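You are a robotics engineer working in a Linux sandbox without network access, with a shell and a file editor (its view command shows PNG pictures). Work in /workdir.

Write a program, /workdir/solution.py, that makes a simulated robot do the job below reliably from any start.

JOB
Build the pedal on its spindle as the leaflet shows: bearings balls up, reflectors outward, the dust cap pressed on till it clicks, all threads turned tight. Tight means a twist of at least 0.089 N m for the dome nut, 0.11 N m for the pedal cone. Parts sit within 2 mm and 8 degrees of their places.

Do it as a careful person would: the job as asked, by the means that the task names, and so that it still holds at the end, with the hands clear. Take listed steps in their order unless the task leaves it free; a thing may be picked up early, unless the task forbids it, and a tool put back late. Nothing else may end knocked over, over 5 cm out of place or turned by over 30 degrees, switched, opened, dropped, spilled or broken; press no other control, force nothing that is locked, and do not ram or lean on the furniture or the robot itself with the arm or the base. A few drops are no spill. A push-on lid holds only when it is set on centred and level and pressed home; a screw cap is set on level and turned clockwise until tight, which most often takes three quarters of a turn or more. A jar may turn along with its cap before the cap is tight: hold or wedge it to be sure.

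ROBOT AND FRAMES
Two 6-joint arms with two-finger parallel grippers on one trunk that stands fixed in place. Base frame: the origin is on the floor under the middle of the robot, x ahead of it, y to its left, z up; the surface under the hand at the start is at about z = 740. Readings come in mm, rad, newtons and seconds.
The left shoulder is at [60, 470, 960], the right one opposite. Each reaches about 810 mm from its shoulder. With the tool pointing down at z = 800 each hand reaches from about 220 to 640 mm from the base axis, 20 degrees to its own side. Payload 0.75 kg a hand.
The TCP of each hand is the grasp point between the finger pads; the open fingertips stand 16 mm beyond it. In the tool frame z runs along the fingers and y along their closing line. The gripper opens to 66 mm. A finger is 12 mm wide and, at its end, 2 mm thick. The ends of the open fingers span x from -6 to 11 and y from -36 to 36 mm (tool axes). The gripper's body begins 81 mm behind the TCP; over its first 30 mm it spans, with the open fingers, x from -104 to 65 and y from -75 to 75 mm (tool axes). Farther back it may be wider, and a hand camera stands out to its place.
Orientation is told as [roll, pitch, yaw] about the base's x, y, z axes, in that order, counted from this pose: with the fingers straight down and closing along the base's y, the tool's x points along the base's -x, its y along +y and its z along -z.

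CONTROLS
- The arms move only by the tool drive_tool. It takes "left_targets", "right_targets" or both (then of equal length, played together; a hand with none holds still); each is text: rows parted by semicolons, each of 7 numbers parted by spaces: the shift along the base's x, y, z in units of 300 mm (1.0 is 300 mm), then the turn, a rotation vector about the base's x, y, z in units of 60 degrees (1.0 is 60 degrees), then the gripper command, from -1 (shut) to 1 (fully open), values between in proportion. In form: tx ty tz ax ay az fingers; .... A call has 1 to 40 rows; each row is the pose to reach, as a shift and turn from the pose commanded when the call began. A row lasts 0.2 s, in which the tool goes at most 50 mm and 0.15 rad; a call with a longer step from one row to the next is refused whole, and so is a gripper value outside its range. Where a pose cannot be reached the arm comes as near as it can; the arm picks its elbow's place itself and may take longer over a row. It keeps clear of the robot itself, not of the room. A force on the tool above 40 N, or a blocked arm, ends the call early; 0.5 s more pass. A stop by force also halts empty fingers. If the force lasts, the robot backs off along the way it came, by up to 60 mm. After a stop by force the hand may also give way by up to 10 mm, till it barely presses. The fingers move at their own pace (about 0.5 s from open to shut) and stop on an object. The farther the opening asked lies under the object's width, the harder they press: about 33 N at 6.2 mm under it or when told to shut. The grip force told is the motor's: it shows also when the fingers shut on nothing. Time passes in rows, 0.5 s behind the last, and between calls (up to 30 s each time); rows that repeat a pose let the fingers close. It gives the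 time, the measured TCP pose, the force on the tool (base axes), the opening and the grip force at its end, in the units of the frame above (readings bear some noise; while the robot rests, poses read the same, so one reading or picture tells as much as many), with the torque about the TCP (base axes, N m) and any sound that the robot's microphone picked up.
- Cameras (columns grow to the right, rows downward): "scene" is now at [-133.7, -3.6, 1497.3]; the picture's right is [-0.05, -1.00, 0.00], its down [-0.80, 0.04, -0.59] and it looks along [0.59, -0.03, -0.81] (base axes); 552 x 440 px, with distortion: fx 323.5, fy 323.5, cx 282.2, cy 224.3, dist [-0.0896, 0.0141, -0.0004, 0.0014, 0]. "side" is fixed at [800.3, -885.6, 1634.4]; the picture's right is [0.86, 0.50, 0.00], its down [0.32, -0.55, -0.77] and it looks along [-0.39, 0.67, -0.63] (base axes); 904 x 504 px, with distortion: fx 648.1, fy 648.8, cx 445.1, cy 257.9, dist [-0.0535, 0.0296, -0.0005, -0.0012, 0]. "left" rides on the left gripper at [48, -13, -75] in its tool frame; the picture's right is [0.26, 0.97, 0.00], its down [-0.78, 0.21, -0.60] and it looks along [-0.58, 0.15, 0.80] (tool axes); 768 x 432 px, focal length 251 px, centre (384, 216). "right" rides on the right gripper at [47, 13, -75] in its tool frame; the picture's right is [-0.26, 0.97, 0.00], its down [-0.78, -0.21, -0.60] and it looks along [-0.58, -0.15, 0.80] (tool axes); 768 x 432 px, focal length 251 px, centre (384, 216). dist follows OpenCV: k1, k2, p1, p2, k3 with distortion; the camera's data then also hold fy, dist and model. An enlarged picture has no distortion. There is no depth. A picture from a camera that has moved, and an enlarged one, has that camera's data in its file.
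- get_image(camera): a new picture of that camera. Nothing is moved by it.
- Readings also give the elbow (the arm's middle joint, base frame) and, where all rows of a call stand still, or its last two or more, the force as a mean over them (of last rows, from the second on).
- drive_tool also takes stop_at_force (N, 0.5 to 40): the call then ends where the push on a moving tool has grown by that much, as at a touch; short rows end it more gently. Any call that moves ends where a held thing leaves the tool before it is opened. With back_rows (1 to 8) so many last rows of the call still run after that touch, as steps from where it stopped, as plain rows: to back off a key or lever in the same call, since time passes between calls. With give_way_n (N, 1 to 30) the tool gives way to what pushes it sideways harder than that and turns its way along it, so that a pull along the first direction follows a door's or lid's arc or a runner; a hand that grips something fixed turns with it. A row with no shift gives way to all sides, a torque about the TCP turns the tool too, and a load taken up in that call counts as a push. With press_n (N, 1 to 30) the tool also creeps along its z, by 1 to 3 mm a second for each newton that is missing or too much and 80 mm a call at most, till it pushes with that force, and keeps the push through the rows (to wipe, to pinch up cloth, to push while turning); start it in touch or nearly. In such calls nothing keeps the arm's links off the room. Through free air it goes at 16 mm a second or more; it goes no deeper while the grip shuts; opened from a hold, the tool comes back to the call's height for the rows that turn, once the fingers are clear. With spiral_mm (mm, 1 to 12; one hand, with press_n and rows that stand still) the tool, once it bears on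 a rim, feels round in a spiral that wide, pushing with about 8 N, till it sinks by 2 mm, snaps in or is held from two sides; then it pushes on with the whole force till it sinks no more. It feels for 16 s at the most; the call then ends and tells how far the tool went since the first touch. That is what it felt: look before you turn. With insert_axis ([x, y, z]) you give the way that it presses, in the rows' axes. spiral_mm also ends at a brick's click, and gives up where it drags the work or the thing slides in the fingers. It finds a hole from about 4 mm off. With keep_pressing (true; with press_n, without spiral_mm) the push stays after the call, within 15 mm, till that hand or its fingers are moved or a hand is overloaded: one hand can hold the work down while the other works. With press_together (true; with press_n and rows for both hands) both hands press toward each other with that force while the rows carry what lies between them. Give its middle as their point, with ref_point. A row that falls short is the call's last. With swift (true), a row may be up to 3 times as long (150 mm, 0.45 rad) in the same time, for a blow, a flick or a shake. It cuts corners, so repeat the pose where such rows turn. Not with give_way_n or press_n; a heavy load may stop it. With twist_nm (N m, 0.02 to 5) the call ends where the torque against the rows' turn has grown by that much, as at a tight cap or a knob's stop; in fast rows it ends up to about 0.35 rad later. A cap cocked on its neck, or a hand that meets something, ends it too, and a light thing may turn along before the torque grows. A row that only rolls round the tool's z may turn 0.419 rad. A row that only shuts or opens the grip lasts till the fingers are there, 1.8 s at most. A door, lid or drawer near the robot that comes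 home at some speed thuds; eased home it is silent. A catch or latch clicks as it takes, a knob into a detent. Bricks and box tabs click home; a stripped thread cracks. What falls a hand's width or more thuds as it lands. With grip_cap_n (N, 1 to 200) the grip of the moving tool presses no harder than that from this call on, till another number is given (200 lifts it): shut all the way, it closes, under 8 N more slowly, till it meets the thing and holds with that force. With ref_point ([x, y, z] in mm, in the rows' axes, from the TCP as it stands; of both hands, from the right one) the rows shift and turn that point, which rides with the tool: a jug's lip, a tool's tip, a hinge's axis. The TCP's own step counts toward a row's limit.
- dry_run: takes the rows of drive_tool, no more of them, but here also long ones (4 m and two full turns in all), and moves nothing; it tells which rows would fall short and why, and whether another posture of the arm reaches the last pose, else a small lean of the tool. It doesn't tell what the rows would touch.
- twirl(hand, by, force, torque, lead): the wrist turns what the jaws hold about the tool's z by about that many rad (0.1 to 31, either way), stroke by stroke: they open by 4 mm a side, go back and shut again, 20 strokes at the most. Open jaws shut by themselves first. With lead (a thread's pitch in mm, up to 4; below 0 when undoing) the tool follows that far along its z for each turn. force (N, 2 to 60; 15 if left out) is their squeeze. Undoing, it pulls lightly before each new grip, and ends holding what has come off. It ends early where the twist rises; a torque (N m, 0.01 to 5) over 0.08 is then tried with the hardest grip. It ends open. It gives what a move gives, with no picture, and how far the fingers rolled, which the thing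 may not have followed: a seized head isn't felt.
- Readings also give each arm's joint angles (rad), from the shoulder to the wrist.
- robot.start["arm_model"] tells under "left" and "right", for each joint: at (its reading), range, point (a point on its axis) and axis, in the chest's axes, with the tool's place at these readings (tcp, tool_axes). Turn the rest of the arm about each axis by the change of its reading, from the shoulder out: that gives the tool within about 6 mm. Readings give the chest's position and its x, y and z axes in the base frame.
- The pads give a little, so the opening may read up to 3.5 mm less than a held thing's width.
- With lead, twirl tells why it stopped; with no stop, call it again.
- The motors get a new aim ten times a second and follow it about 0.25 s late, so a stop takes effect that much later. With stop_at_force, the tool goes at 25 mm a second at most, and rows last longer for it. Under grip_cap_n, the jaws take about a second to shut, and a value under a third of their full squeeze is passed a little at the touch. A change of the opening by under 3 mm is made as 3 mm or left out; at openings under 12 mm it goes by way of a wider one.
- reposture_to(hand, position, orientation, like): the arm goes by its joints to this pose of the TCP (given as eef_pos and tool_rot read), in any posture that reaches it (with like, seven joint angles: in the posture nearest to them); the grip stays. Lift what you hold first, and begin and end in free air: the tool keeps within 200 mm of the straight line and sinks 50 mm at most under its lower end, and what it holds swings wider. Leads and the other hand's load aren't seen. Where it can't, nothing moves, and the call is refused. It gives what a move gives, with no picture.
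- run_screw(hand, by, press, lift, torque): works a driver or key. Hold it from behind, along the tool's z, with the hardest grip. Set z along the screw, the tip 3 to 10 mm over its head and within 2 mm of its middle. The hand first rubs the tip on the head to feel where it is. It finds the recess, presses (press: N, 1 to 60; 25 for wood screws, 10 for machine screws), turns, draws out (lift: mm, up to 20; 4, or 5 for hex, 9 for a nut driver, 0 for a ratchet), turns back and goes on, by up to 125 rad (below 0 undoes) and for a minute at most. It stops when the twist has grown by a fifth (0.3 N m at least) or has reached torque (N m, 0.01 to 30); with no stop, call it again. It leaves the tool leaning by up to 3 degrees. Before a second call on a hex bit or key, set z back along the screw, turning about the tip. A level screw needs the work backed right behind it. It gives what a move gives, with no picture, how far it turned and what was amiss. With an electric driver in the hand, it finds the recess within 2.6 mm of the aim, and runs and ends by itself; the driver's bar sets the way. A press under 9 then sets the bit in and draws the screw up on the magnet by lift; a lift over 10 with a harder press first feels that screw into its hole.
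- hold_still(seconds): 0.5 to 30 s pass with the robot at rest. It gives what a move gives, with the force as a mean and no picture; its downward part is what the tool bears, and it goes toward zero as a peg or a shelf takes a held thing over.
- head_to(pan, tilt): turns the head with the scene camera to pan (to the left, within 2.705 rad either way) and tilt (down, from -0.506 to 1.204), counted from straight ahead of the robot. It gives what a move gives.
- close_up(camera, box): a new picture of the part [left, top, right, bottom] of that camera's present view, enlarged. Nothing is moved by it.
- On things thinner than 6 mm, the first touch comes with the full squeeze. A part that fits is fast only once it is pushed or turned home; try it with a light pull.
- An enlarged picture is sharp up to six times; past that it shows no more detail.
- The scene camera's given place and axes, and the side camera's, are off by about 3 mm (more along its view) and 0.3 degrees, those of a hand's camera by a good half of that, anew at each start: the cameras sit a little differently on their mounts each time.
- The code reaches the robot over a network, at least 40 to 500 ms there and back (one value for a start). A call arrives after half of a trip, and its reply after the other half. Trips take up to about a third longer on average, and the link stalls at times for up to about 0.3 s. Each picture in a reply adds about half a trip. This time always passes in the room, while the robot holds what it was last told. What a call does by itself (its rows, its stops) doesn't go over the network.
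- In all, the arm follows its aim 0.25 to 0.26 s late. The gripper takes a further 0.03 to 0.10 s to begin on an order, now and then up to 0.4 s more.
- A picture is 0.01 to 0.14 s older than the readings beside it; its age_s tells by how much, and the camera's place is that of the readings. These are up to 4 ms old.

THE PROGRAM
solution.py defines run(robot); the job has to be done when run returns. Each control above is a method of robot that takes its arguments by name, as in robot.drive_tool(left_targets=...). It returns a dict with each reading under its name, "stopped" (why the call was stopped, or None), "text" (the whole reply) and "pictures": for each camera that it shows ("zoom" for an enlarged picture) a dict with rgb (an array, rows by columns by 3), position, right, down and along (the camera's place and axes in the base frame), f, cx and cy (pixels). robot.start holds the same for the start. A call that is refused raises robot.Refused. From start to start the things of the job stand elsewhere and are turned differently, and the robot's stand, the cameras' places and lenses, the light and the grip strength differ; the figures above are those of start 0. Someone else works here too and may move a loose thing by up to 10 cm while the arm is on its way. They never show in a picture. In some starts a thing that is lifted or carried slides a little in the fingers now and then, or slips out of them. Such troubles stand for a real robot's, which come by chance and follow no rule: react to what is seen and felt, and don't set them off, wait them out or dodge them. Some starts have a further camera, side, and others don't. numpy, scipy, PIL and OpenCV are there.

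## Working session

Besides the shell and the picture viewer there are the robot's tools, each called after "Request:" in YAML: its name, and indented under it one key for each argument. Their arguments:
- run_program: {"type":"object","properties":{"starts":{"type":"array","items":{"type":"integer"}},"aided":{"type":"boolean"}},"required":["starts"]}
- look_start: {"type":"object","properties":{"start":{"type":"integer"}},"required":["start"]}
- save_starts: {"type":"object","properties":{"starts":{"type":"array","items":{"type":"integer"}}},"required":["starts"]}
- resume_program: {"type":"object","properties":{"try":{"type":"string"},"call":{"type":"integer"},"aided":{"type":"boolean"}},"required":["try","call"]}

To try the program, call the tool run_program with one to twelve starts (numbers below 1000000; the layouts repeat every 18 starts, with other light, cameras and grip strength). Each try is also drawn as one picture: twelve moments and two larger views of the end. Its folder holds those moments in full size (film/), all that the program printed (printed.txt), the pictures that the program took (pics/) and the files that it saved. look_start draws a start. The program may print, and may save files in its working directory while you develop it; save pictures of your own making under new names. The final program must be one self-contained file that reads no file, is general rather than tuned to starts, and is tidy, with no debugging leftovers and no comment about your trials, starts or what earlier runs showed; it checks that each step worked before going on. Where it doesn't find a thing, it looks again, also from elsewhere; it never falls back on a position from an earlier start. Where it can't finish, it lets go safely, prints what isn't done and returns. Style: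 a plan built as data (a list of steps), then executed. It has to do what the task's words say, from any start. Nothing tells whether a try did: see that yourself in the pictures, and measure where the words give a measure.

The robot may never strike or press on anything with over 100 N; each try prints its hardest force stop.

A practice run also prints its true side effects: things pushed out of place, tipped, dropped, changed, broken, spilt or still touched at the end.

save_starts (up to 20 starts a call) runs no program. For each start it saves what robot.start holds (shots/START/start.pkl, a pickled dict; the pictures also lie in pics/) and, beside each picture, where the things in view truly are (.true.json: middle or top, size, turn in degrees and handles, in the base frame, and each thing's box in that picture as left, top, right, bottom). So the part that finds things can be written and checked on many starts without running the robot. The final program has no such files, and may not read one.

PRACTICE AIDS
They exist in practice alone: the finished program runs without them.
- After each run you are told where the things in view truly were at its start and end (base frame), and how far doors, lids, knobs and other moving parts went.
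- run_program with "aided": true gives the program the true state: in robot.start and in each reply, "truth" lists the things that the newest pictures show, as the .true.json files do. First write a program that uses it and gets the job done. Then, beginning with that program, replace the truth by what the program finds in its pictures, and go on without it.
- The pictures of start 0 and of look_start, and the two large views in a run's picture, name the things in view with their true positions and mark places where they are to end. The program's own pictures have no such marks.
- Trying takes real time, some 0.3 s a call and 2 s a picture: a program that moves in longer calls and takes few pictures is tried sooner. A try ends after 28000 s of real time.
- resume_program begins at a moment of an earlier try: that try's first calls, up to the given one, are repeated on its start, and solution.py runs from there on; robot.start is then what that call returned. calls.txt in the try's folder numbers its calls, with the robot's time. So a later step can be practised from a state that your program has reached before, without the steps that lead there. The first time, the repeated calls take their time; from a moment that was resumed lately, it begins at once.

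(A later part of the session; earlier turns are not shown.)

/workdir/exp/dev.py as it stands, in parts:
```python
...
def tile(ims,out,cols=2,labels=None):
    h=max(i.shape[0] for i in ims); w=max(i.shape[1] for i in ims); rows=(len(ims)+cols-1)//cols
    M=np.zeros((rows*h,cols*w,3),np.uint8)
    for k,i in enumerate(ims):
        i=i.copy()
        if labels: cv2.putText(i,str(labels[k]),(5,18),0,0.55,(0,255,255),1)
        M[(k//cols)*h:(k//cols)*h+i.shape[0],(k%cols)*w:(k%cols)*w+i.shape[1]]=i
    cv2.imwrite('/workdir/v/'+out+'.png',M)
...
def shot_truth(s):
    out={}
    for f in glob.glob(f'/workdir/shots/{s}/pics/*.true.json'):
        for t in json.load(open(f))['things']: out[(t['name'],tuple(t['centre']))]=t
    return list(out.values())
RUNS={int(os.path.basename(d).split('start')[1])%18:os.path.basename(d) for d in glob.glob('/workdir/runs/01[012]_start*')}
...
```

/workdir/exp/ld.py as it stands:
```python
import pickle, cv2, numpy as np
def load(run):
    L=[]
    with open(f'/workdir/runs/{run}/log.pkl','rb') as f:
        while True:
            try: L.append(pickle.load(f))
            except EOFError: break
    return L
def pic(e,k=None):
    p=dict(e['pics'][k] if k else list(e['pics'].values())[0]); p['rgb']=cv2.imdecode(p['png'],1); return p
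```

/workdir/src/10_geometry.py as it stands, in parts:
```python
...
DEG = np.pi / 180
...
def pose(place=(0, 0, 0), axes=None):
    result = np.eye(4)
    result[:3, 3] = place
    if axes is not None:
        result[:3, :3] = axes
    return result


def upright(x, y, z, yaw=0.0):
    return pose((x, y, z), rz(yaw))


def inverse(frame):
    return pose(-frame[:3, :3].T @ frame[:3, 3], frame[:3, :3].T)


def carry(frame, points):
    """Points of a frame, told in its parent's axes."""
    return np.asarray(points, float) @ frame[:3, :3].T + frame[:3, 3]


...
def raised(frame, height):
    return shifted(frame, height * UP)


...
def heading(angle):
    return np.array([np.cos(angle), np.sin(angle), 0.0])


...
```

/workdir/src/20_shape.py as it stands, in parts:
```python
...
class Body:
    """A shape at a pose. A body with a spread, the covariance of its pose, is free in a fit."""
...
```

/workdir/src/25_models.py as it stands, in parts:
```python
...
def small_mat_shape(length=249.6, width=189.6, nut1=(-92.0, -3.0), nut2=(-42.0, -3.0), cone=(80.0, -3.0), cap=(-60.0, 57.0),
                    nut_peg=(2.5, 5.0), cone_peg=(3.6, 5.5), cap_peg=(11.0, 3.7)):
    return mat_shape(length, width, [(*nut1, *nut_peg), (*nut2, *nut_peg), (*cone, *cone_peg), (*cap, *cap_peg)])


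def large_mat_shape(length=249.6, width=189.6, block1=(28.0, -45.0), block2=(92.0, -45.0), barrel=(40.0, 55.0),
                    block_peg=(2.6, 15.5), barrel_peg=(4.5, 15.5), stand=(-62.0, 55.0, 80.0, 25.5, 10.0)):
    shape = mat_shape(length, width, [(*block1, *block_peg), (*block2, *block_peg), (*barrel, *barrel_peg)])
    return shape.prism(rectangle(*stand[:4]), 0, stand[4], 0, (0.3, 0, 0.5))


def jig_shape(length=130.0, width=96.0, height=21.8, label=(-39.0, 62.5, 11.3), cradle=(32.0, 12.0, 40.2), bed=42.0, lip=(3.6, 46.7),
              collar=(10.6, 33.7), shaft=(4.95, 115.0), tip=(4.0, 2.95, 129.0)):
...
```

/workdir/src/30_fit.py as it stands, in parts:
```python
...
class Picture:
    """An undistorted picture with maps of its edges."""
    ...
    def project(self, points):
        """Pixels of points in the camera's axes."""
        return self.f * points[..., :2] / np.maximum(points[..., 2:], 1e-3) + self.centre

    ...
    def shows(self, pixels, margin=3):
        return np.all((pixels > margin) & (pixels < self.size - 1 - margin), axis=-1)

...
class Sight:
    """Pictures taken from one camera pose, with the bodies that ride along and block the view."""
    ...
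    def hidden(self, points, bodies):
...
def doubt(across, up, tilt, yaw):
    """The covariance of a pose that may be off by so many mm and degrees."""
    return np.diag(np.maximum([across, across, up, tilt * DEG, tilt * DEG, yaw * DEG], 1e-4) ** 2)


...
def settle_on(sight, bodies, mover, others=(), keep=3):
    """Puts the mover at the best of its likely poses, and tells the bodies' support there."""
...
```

View /workdir/v/a.png

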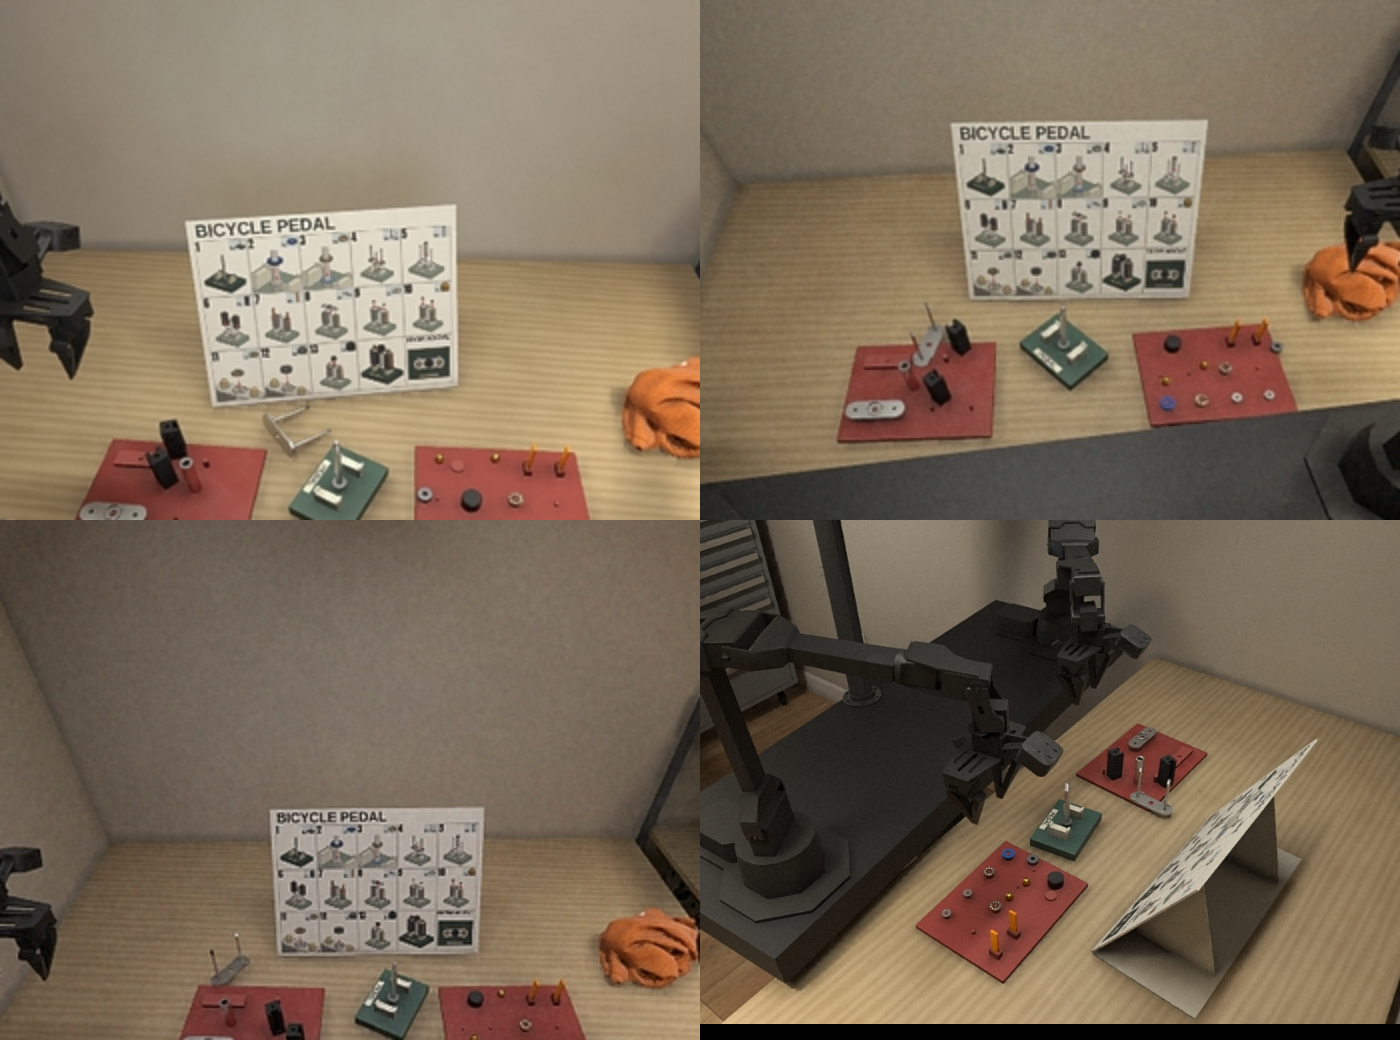

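```bash
cd /workdir/exp; cat > c1.py <<'E'
from dev import *
D={}
ring=lambda r,z:[(*(r*heading(a)[:2]),z) for a in np.arange(12)*.52]
PT={'blue seal':ring(9,3),'pedal bearing':ring(9.8,3.6),'dome nut':ring(4,12)+ring(6.5,7),'pedal washer':ring(5.7,1.6),'rubber tread block':ring(8,66)+ring(5,30),'amber reflector':[(0,0,z) for z in range(20,58,3)],'outer end plate':[(x,y,3) for x in(-22,22) for y in(-8,0,8)],'pedal cone':ring(7,9),'pedal barrel':ring(7.3,66),'pedal spindle':[(x,y,22) for x in(-55,55) for y in(-30,0,30)],'studded end plate':[(x,y,4) for x in(-16,16) for y in(-6,0,6)]}
for s in range(18):
    L=load(RUNS[s]); TT=shot_truth(s); T={t['name']:upright(*t['centre'][:2],749,t['yaw']*DEG) for t in TT}
    W=[Body(large_mat_shape(),T['outer end plate']@pose((66,45,0))),Body(small_mat_shape(),T['blue seal']@pose((92,62,0))),Body(jig_shape(),raised(T['pedal spindle'],-9))]
    pics=[Picture(pic(L[k])) for k in(5,6,7,4)]; sc=Sight(pics[:3],pics[0].told,doubt(3,4,.3,.3)); settle_on(sc,W,sc)
    def col(P,ps=pics[:3]):
        o=[]
        for p in ps:
            u=p.project(carry(inverse(sc.pose),P)); u=np.round(u[p.shows(u)]).astype(int); o.append(cv2.GaussianBlur(p.light,(0,0),.8)[u[:,1],u[:,0]])
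        return np.vstack(o)
    G=np.array([(x,y,740) for x in range(300,600,15) for y in range(-600,600,15)],float); wood=np.median(col(G,pics[3:]),0)
    G2=G[~sc.hidden(G,W)&(abs(G[:,1])<450)&(G[:,0]>340)&(G[:,0]<480)]
    f=lambda c:np.c_[(c-wood).mean(1),(c-wood)@[1,-1,0],(c-wood)@[0,1,-1]]
    print(s,np.exp(wood)-20,np.median(f(col(G2)),0),end=' |'); wood=np.median(col(G2),0)
    D.setdefault('wood',[]).append(f(col(G2)))
    D.setdefault('mat',[]).append(f(col(np.vstack([carry(m.pose,[(x,-85,0) for x in range(-110,110,10)]) for m in W[:2]]))))
    for t in TT:
        if not t['tilt']:
            D.setdefault(t['name'],[]).append(f(col(carry(upright(*t['centre'][:2],t['foot_top_z'][0],t['yaw']*DEG),PT[t['name']]))))
            if 'barrel' in t['name']: D.setdefault('barrel side',[]).append(f(col(carry(upright(*t['centre'][:2],749),ring(4,20)+ring(4,40)))))
print()
for k,v in D.items(): print(f'{k:20s}',*np.percentile(np.vstack(v),[5,25,50,75,95],axis=0).T)
E
python c1.py
```

```text
0 [171.68 135.83  99.98] [ 0.03 -0.03  0.  ] |1 [159.9  126.79  92.2 ] [ 0.1  -0.04  0.01] |2 [160.17 131.94  96.98] [ 0.08 -0.02 -0.01] |3 [156.24 128.12 101.38] [ 0.04 -0.03  0.  ] |4 [128.76 104.87  83.13] [ 0.08 -0.04  0.01] |5 [179.77 152.8  118.13] [ 0.03 -0.01 -0.  ] |6 [158.43 128.26 102.76] [ 0.02 -0.03  0.  ] |7 [159.63 146.87 122.45] [ 0.01 -0.02 -0.01] |8 [147.4  116.79  85.65] [ 0.02 -0.04  0.01] |9 [153.06 127.16  97.94] [ 0.04 -0.03 -0.01] |10 [143.64 116.06  85.49] [ 0.06 -0.02  0.01] |11 [156.22 130.    99.55] [-0.02 -0.03  0.  ] |12 [155.81 128.04  93.39] [ 0.09 -0.01  0.02] |13 [156.68 125.45  91.59] [ 0.06 -0.03 -0.  ] |14 [169.85 143.94 113.61] [ 0.03 -0.02 -0.  ] |15 [172.62 147.54 109.59] [ 0.03 -0.02 -0.01] |16 [143.37 121.01  90.47] [ 0.08 -0.02  0.01] |17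 [158.5  125.58  91.82] [ 0.06 -0.03  0.01] |
wood                 [-0.27 -0.05  0.    0.04  0.11] [-0.02 -0.01  0.    0.01  0.02] [-0.04 -0.01 -0.    0.01  0.03]
mat                  [-0.46 -0.4  -0.36 -0.33 -0.28] [0.4  0.43 0.45 0.47 0.49] [-0.18 -0.16 -0.15 -0.15 -0.13]
pedal spindle        [-0.41 -0.37 -0.35 -0.32 -0.29] [-0.33 -0.31 -0.3  -0.29 -0.27] [-0.15 -0.14 -0.14 -0.13 -0.12]
blue seal            [-0.3  -0.28 -0.26 -0.24 -0.21] [-0.62 -0.6  -0.59 -0.57 -0.54] [-0.72 -0.71 -0.7  -0.69 -0.68]
pedal bearing        [-0.83 -0.56 -0.42 -0.34 -0.22] [0.08 0.14 0.19 0.24 0.34] [-0.08 -0.02  0.04  0.15  0.3 ]
studded end plate    [-0.14 -0.04  0.08  0.12  0.16] [-0.11 -0.11 -0.1  -0.09  0.  ] [-0.2  -0.19 -0.18 -0.17 -0.13]
pedal barrel         [-0.23 -0.11 -0.06 -0.02  0.06] [-0.1  -0.09 -0.07 -0.05  0.02] [-0.2  -0.19 -0.18 -0.16 -0.13]
barrel side          [-0.78 -0.67 -0.61 -0.53 -0.35] [0.18 0.38 0.51 0.56 0.6 ] [-0.16 -0.14 -0.12 -0.09 -0.02]
rubber tread block   [-1.73 -1.52 -1.31 -0.77 -0.7 ] [-0.12 -0.11 -0.07 -0.02  0.05] [-0.27 -0.23 -0.21 -0.19 -0.13]
amber reflector      [-0.77 -0.66 -0.59 -0.42 -0.29] [0.3  0.35 0.42 0.45 0.49] [0.47 0.61 0.75 0.84 0.92]
outer end plate      [-0.02  0.07  0.11  0.15  0.2 ] [-0.12 -0.11 -0.11 -0.1  -0.09] [-0.21 -0.2  -0.19 -0.19 -0.18]
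pedal washer         [0.09 0.14 0.2  0.25 0.34] [-0.11 -0.1  -0.09 -0.08 -0.05] [-0.2  -0.2  -0.18 -0.17 -0.16]
dome nut             [-0.95 -0.71 -0.58 -0.49 -0.31] [0.13 0.21 0.29 0.36 0.54] [0.16 0.35 0.49 0.61 0.72]
pedal cone           [-0.26 -0.23 -0.19 -0.05  0.02] [-0.13 -0.13 -0.11 -0.1  -0.09] [-0.24 -0.24 -0.21 -0.2  -0.19]
```

```bash
cd /workdir/exp; cat > m7.py <<'E'
from calib import *
L=load('004_start0'); poses,bp=pickle.load(open('m5.pkl','rb'))
Z=[e for e in L if e['call']=='close_up']
tile([cv2.resize(cv2.cvtColor((255*(pic(e)['rgb']/255.)**.7).astype(np.uint8),cv2.COLOR_RGB2BGR),(512,288),interpolation=cv2.INTER_AREA) for e in Z[1::2]],'a',4,list(range(1,33,2)))
E
python m7.py
```

```text
(no output)
```

View /workdir/v/a.png

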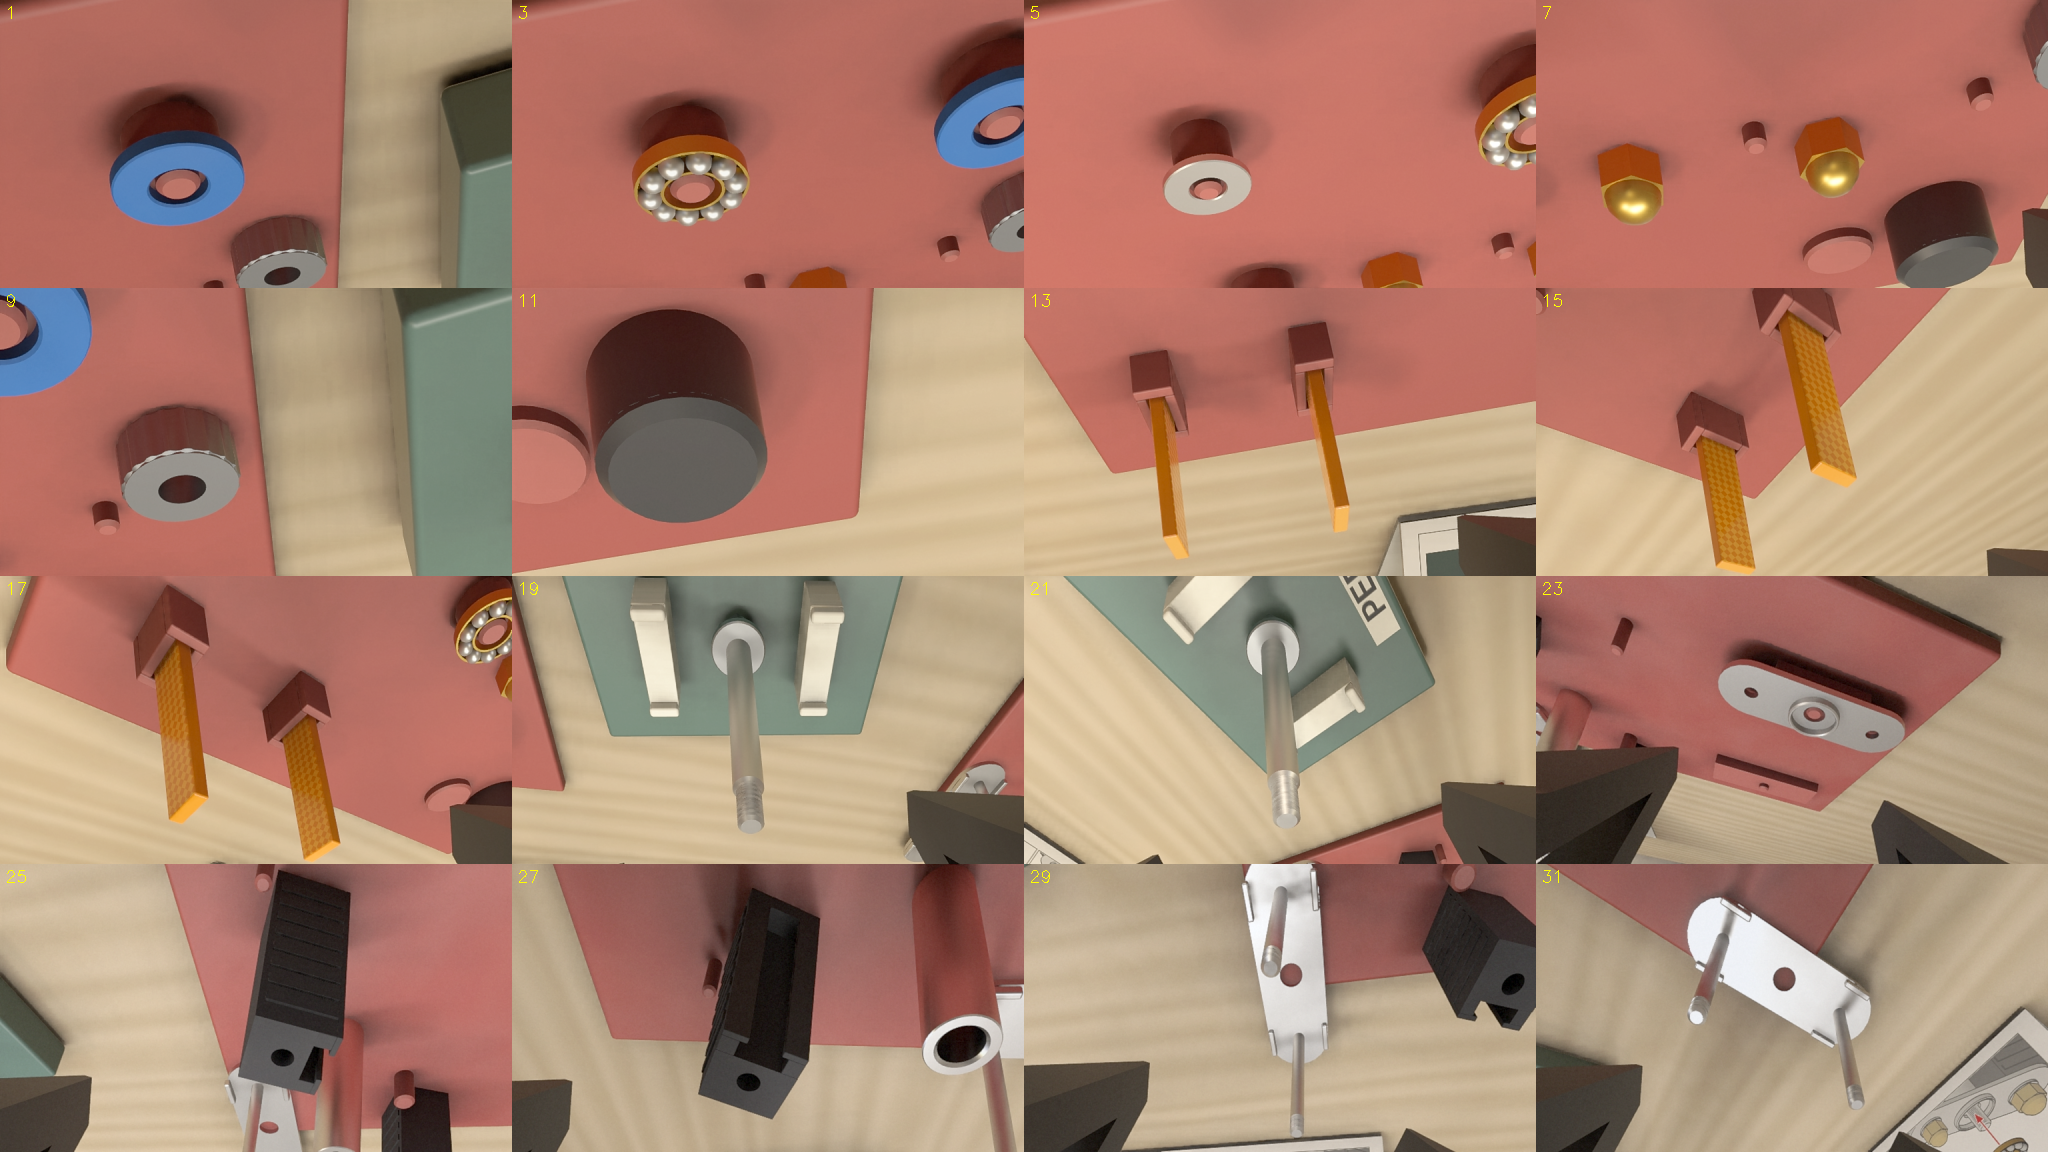

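```bash
cd /workdir && wc -l src/*.py && cat build.sh && cat src/10_geometry.py src/20_shape.py
```

```text
  121 src/10_geometry.py
  203 src/20_shape.py
  184 src/25_models.py
  234 src/30_fit.py
  296 src/40_arm.py
   32 src/50_bench.py
 1070 total
#!/bin/bash
# build.sh            -> final solution.py ;  build.sh exp/x.py ... -> with the harness and these files appended
cd /workdir
if [ $# -eq 0 ]; then cat src/[0-9]*.py > solution.py; else (echo 'import os; os.environ["OPENBLAS_NUM_THREADS"]="1"'; cat src/[0-9]*.py exp/harness.py "$@") > solution.py; fi
python -c "import ast;ast.parse(open('/workdir/solution.py').read())" && wc -l solution.py
"""Builds the bicycle pedal on its spindle.

Things are found by fitting models of their edges to the pictures. The two mats and the jig
serve as landmarks that tell where a hand really is, and each part is steered onto its place by
eye. Lengths are in mm and angles in rad; a pose is a 4 x 4 matrix.
"""
import itertools
from dataclasses import dataclass, field
from functools import cached_property

import cv2
import numpy as np
from scipy.linalg import block_diag
from scipy.spatial import ConvexHull
from scipy.spatial.transform import Rotation

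# ---------------------------------------------------------------- geometry

UP = np.array([0.0, 0.0, 1.0])
TOOL_DOWN = np.diag([-1.0, 1.0, -1.0])
DEG = np.pi / 180
norm = np.linalg.norm


def unit(v):
    return v / np.maximum(norm(v, axis=-1, keepdims=True), 1e-9)


def turn(vector):
    return cv2.Rodrigues(np.asarray(vector, float))[0]


def turn_vector(matrix):
    return Rotation.from_matrix(matrix).as_rotvec()


def rx(a):
    c, s = np.cos(a), np.sin(a)
    return np.array([[1, 0, 0], [0, c, -s], [0, s, c]])


def ry(a):
    c, s = np.cos(a), np.sin(a)
    return np.array([[c, 0, s], [0, 1, 0], [-s, 0, c]])


def rz(a):
    c, s = np.cos(a), np.sin(a)
    return np.array([[c, -s, 0], [s, c, 0], [0, 0, 1]])


def pose(place=(0, 0, 0), axes=None):
    result = np.eye(4)
    result[:3, 3] = place
    if axes is not None:
        result[:3, :3] = axes
    return result


def upright(x, y, z, yaw=0.0):
    return pose((x, y, z), rz(yaw))


def inverse(frame):
    return pose(-frame[:3, :3].T @ frame[:3, 3], frame[:3, :3].T)


def carry(frame, points):
    """Points of a frame, told in its parent's axes."""
    return np.asarray(points, float) @ frame[:3, :3].T + frame[:3, 3]


def nudged(frame, twist):
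    """The frame shifted by twist[:3] and turned about its own origin by twist[3:]."""
    return pose(frame[:3, 3] + twist[:3], turn(twist[3:]) @ frame[:3, :3])


def shifted(frame, shift):
    return pose(frame[:3, 3] + shift, frame[:3, :3])


def raised(frame, height):
    return shifted(frame, height * UP)


def difference(frame, origin):
    """The twist that nudges origin into frame."""
    return np.r_[frame[:3, 3] - origin[:3, 3], turn_vector(frame[:3, :3] @ origin[:3, :3].T)]


def yaw_of(frame):
    return np.arctan2(frame[1, 0] - frame[0, 1], frame[0, 0] + frame[1, 1])


def tilt_of(frame):
    return np.arccos(np.clip(frame[2, 2], -1, 1))


def wrap(angle, period=2 * np.pi):
    return (angle + period / 2) % period - period / 2


def heading(angle):
    return np.array([np.cos(angle), np.sin(angle), 0.0])


def tool_axes(azimuth, lean=0.0):
    """Fingers down and closing level; they lean toward the azimuth, away from the camera."""
    return rz(azimuth) @ ry(-lean) @ TOOL_DOWN


def around(point, radius):
    return np.asarray(point) + radius * np.vstack([np.eye(3), -np.eye(3)])


def swung(frame, axis, direction):
    """The frame turned the shortest way that brings one of its axes to the direction."""
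    across = np.cross(frame[:3, axis], direction)
    return nudged(frame, np.r_[0, 0, 0, unit(across) * np.arctan2(norm(across), frame[:3, axis] @ direction)])


# ---------------------------------------------------------------- shapes

class Shape:
    """A rigid thing as edge samples, round outlines, coloured face samples and convex solids."""

    def __init__(self, step):
        self.step = step
        self.edges = np.zeros((0, 14))      # point, tangent, two face normals, rounding, weight
        self.rods = np.zeros((0, 6))        # point on an upright axis, radius, slope, weight
        self.balls = []
        self.faces = np.zeros((0, 7))       # point, normal, material
        self.solids = []                    # half spaces n . p <= d
        self.corners = np.zeros((0, 3))

    def _count(self, length, least=2):
        return max(least, int(length / self.step + 0.37))

    def _add_edges(self, points, tangents, first, second, rounding, weight):
        if weight > 0:
            columns = [np.broadcast_to(np.asarray(c, float), points.shape) for c in (points, tangents, first, second)]
            extra = np.broadcast_to([rounding, weight], (len(points), 2))
            self.edges = np.vstack([self.edges, np.hstack(columns + [extra])])

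    def line(self, start, end, first=UP, second=UP, rounding=0.0, weight=1.0):
        start, end = np.array(start, float), np.array(end, float)
        length = max(norm(end - start), 1e-6)
        count = self._count(length)
        margin = min(0.3, (rounding + 0.4) / length)
        shares = margin + (1 - 2 * margin) * (np.arange(count) + 0.5) / count
        self._add_edges(start + np.outer(shares, end - start), unit(end - start), first, second, rounding, weight)
        return self

    def circle(self, x, y, z, radius, slopes=(90, 90), weight=1.0, arc=(0, 360), rounding=0.0):
        """A level circle between two faces whose normals rise by the slopes (degrees) from outward."""
        span = (arc[1] - arc[0]) * DEG
        count = self._count(span * radius, int(3 * span))
        angles = arc[0] * DEG + span * (np.arange(count) + 0.5) / count
        out = np.c_[np.cos(angles), np.sin(angles), np.zeros(count)]
        normals = [out * np.cos(s * DEG) + UP * np.sin(s * DEG) for s in slopes]
        self._add_edges([x, y, z] + radius * out, np.cross(UP, out), *normals, rounding, weight)
        return self

    def rod(self, x, y, low, high, radius, weight=1.0, top_radius=None):
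        count = self._count(high - low)
        shares = (np.arange(count) + 0.5) / count
        growth = 0 if top_radius is None else top_radius - radius
        rows = [[x, y, low + s * (high - low), radius + s * growth, growth / (high - low), weight] for s in shares]
        self.rods = np.vstack([self.rods, rows])
        return self

    def ball(self, x, y, z, radius, above):
        self.balls.append((np.array([x, y, z], float), radius, above))
        return self

    def patch(self, points, normal, material):
        points = np.array(points, float).reshape(-1, 3)
        rows = np.c_[points, np.broadcast_to(normal, points.shape), np.full(len(points), material)]
        self.faces = np.vstack([self.faces, rows])
        return self

    def ring_patch(self, x, y, z, radius, material, slope=90, count=12):
        out = np.array([heading(a) for a in np.arange(count) * 2 * np.pi / count])
        return self.patch([x, y, z] + radius * out, out * np.cos(slope * DEG) + UP * np.sin(slope * DEG), material)

    def solid(self, outline, low, high):
        """An upright convex prism; the outline runs counter-clockwise."""
        outline = np.array(outline, float)
        sides = unit(np.roll(outline, -1, 0) - outline)
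        normals = np.c_[sides[:, 1], -sides[:, 0]]
        planes = np.c_[normals, np.zeros(len(sides)), np.sum(normals * outline, 1)]
        self.solids.append(np.vstack([planes, [0, 0, 1, high], [0, 0, -1, -low]]))
        self.corners = np.vstack([self.corners] + [np.c_[outline, np.full(len(outline), z)] for z in (low, high)])
        return self

    def hull(self, points):
        self.solids.append(np.unique(ConvexHull(points).equations.round(6), axis=0) * [1, 1, 1, -1])
        self.corners = np.vstack([self.corners, points])
        return self

    def drum(self, x, y, low, high, radius):
        return self.solid(polygon(x, y, radius, 12), low, high)

    def prism(self, outline, low, high, rounding=0.0, weights=(1.0, 1.0, 1.0), solid=True):
        """An upright prism with its bottom, side and top edges."""
        outline = np.array(outline, float)
        following = np.roll(outline, -1, 0)
        sides = unit(following - outline)
        normals = np.c_[sides[:, 1], -sides[:, 0], np.zeros(len(sides))]
        for a, b, normal, before in zip(outline, following, normals, np.roll(normals, 1, 0)):
            self.line([*a, low], [*b, low], normal, -UP, rounding, weights[0])
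            self.line([*a, low], [*a, high], normal, before, rounding, weights[1])
            self.line([*a, high], [*b, high], normal, UP, rounding, weights[2])
        return self.solid(outline, low, high) if solid else self

    def lathe(self, x, y, profile, weights):
        """A turned body; the profile lists (radius, z) up its outside, and each corner has a weight."""
        steps = np.diff(np.array(profile, float), axis=0)
        slopes = [-90] + list(np.degrees(np.arctan2(-steps[:, 0], steps[:, 1]))) + [90]
        for (radius, z), below, above, weight in zip(profile, slopes, slopes[1:], weights):
            self.circle(x, y, z, radius, (below, above), weight)
        for (r0, z0), (r1, z1) in zip(profile, profile[1:]):
            if z1 - z0 > 1.3:
                self.rod(x, y, z0, z1, r0, top_radius=r1)
            if z1 > z0:
                self.drum(x, y, z0, z1, min(r0, r1))
        return self

    def outline(self, eye):
        """Points, tangents and weights of the edges that face an eye (in the shape's axes)."""
        e = self.edges
        points, tangents, first, second = e[:, 0:3], e[:, 3:6], e[:, 6:9], e[:, 9:12]
        rays = unit(eye - points)
        facing = [np.sum(rays * n, 1) > 0.02 for n in (first, second)]
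        contour = facing[0] != facing[1]
        across = unit(np.cross(tangents, rays))
        across *= np.sign(np.sum(across * (first + second), 1))[:, None]
        points = points + e[:, 12:13] * (across - first - second)
        weights = e[:, 13] * np.where(contour | (facing[0] & (e[:, 12] == 0)), 1.0, 0.0)
        found = [(points, tangents, weights)]
        if len(self.rods):
            centres, radii, slopes = self.rods[:, :3], self.rods[:, 3], self.rods[:, 4]
            rays = eye - centres
            cosine = (radii + slopes * rays[:, 2]) / np.maximum(norm(rays[:, :2], axis=1), 1e-6)
            for side in (1, -1):
                angles = np.arctan2(rays[:, 1], rays[:, 0]) + side * np.arccos(np.clip(cosine, -1, 1))
                out = np.c_[np.cos(angles), np.sin(angles), np.zeros(len(angles))]
                found.append((centres + radii[:, None] * out, unit(UP + slopes[:, None] * out),
                              self.rods[:, 5] * (abs(cosine) < 0.9)))
        for centre, radius, above in self.balls:
            ray, share = unit(eye - centre), radius / norm(eye - centre)
            u = unit(np.cross(ray, [0.3, 0.9, 0.01]))
            angles = np.arange(24)[:, None] * np.pi / 12
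            out = np.cos(angles) * u + np.sin(angles) * np.cross(ray, u)
            points = centre + radius * (share * ray + np.sqrt(1 - share ** 2) * out)
            found.append((points, np.cross(ray, out), 1.0 * (points[:, 2] > above)))
        return [np.concatenate(column) for column in zip(*found)]

    def hides(self, points, eye, skin=0.45):
        """Which points lie behind this shape from the eye (all in the shape's axes)."""
        hidden = np.zeros(len(points), bool)
        if not self.solids:
            return hidden
        centre = (self.corners.min(0) + self.corners.max(0)) / 2
        rays = eye - points
        share = np.clip(np.sum((centre - points) * rays, 1) / np.sum(rays * rays, 1), 0, 1)
        near = np.flatnonzero(norm(points + share[:, None] * rays - centre, axis=1) < norm(self.corners - centre, axis=1).max())
        for planes in self.solids if len(near) else []:
            room = planes[:, 3] - skin - points[near] @ planes[:, :3].T
            rate = rays[near] @ planes[:, :3].T
            crossing = room / np.where(abs(rate) < 1e-9, 1e-9, rate)
            enter = np.where(rate <= -1e-9, crossing, 0).max(1)
            leave = np.where(rate > -1e-9, crossing, 1).min(1)
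            hidden[near[np.maximum(enter, 0) < np.minimum(leave, 1)]] = True
        return hidden

    @cached_property
    def cloud(self):
        """Points all over the shape."""
        rings = [self.rods[:, :3] + self.rods[:, 3:4] * heading(angle) for angle in np.arange(6) * np.pi / 3]
        points = np.vstack([self.corners, self.edges[:, :3], *rings])
        return points[np.unique(np.round(points / 2.5), axis=0, return_index=True)[1]]

    def gap(self, points):
        """About how far each point (in the shape's axes) lies outside the shape."""
        return np.min([(points @ p[:, :3].T - p[:, 3]).max(1) for p in self.solids], axis=0)


def polygon(x, y, radius, count, phase=0.0):
    return [[x, y] + radius * heading(phase + 2 * np.pi * k / count)[:2] for k in range(count)]


def rectangle(x, y, length, width):
    return [(x + i * length / 2, y + j * width / 2) for i, j in ((-1, -1), (1, -1), (1, 1), (-1, 1))]


@dataclass(eq=False)
class Body:
    """A shape at a pose. A body with a spread, the covariance of its pose, is free in a fit."""
    shape: Shape
    pose: np.ndarray
    spread: np.ndarray = None
    name: str = ""
    support: float = 0.0

    def moved(self, frame=None, spread=None):
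        return Body(self.shape, self.pose if frame is None else frame, spread, self.name, self.support)

    def hides(self, points, eye):
        back = inverse(self.pose)
        return self.shape.hides(carry(back, points), carry(back, eye))

    def gap(self, points):
        return self.shape.gap(carry(inverse(self.pose), points))

    @property
    def cloud(self):
        return carry(self.pose, self.shape.cloud)

    @property
    def place(self):
        return self.pose[:3, 3]
```

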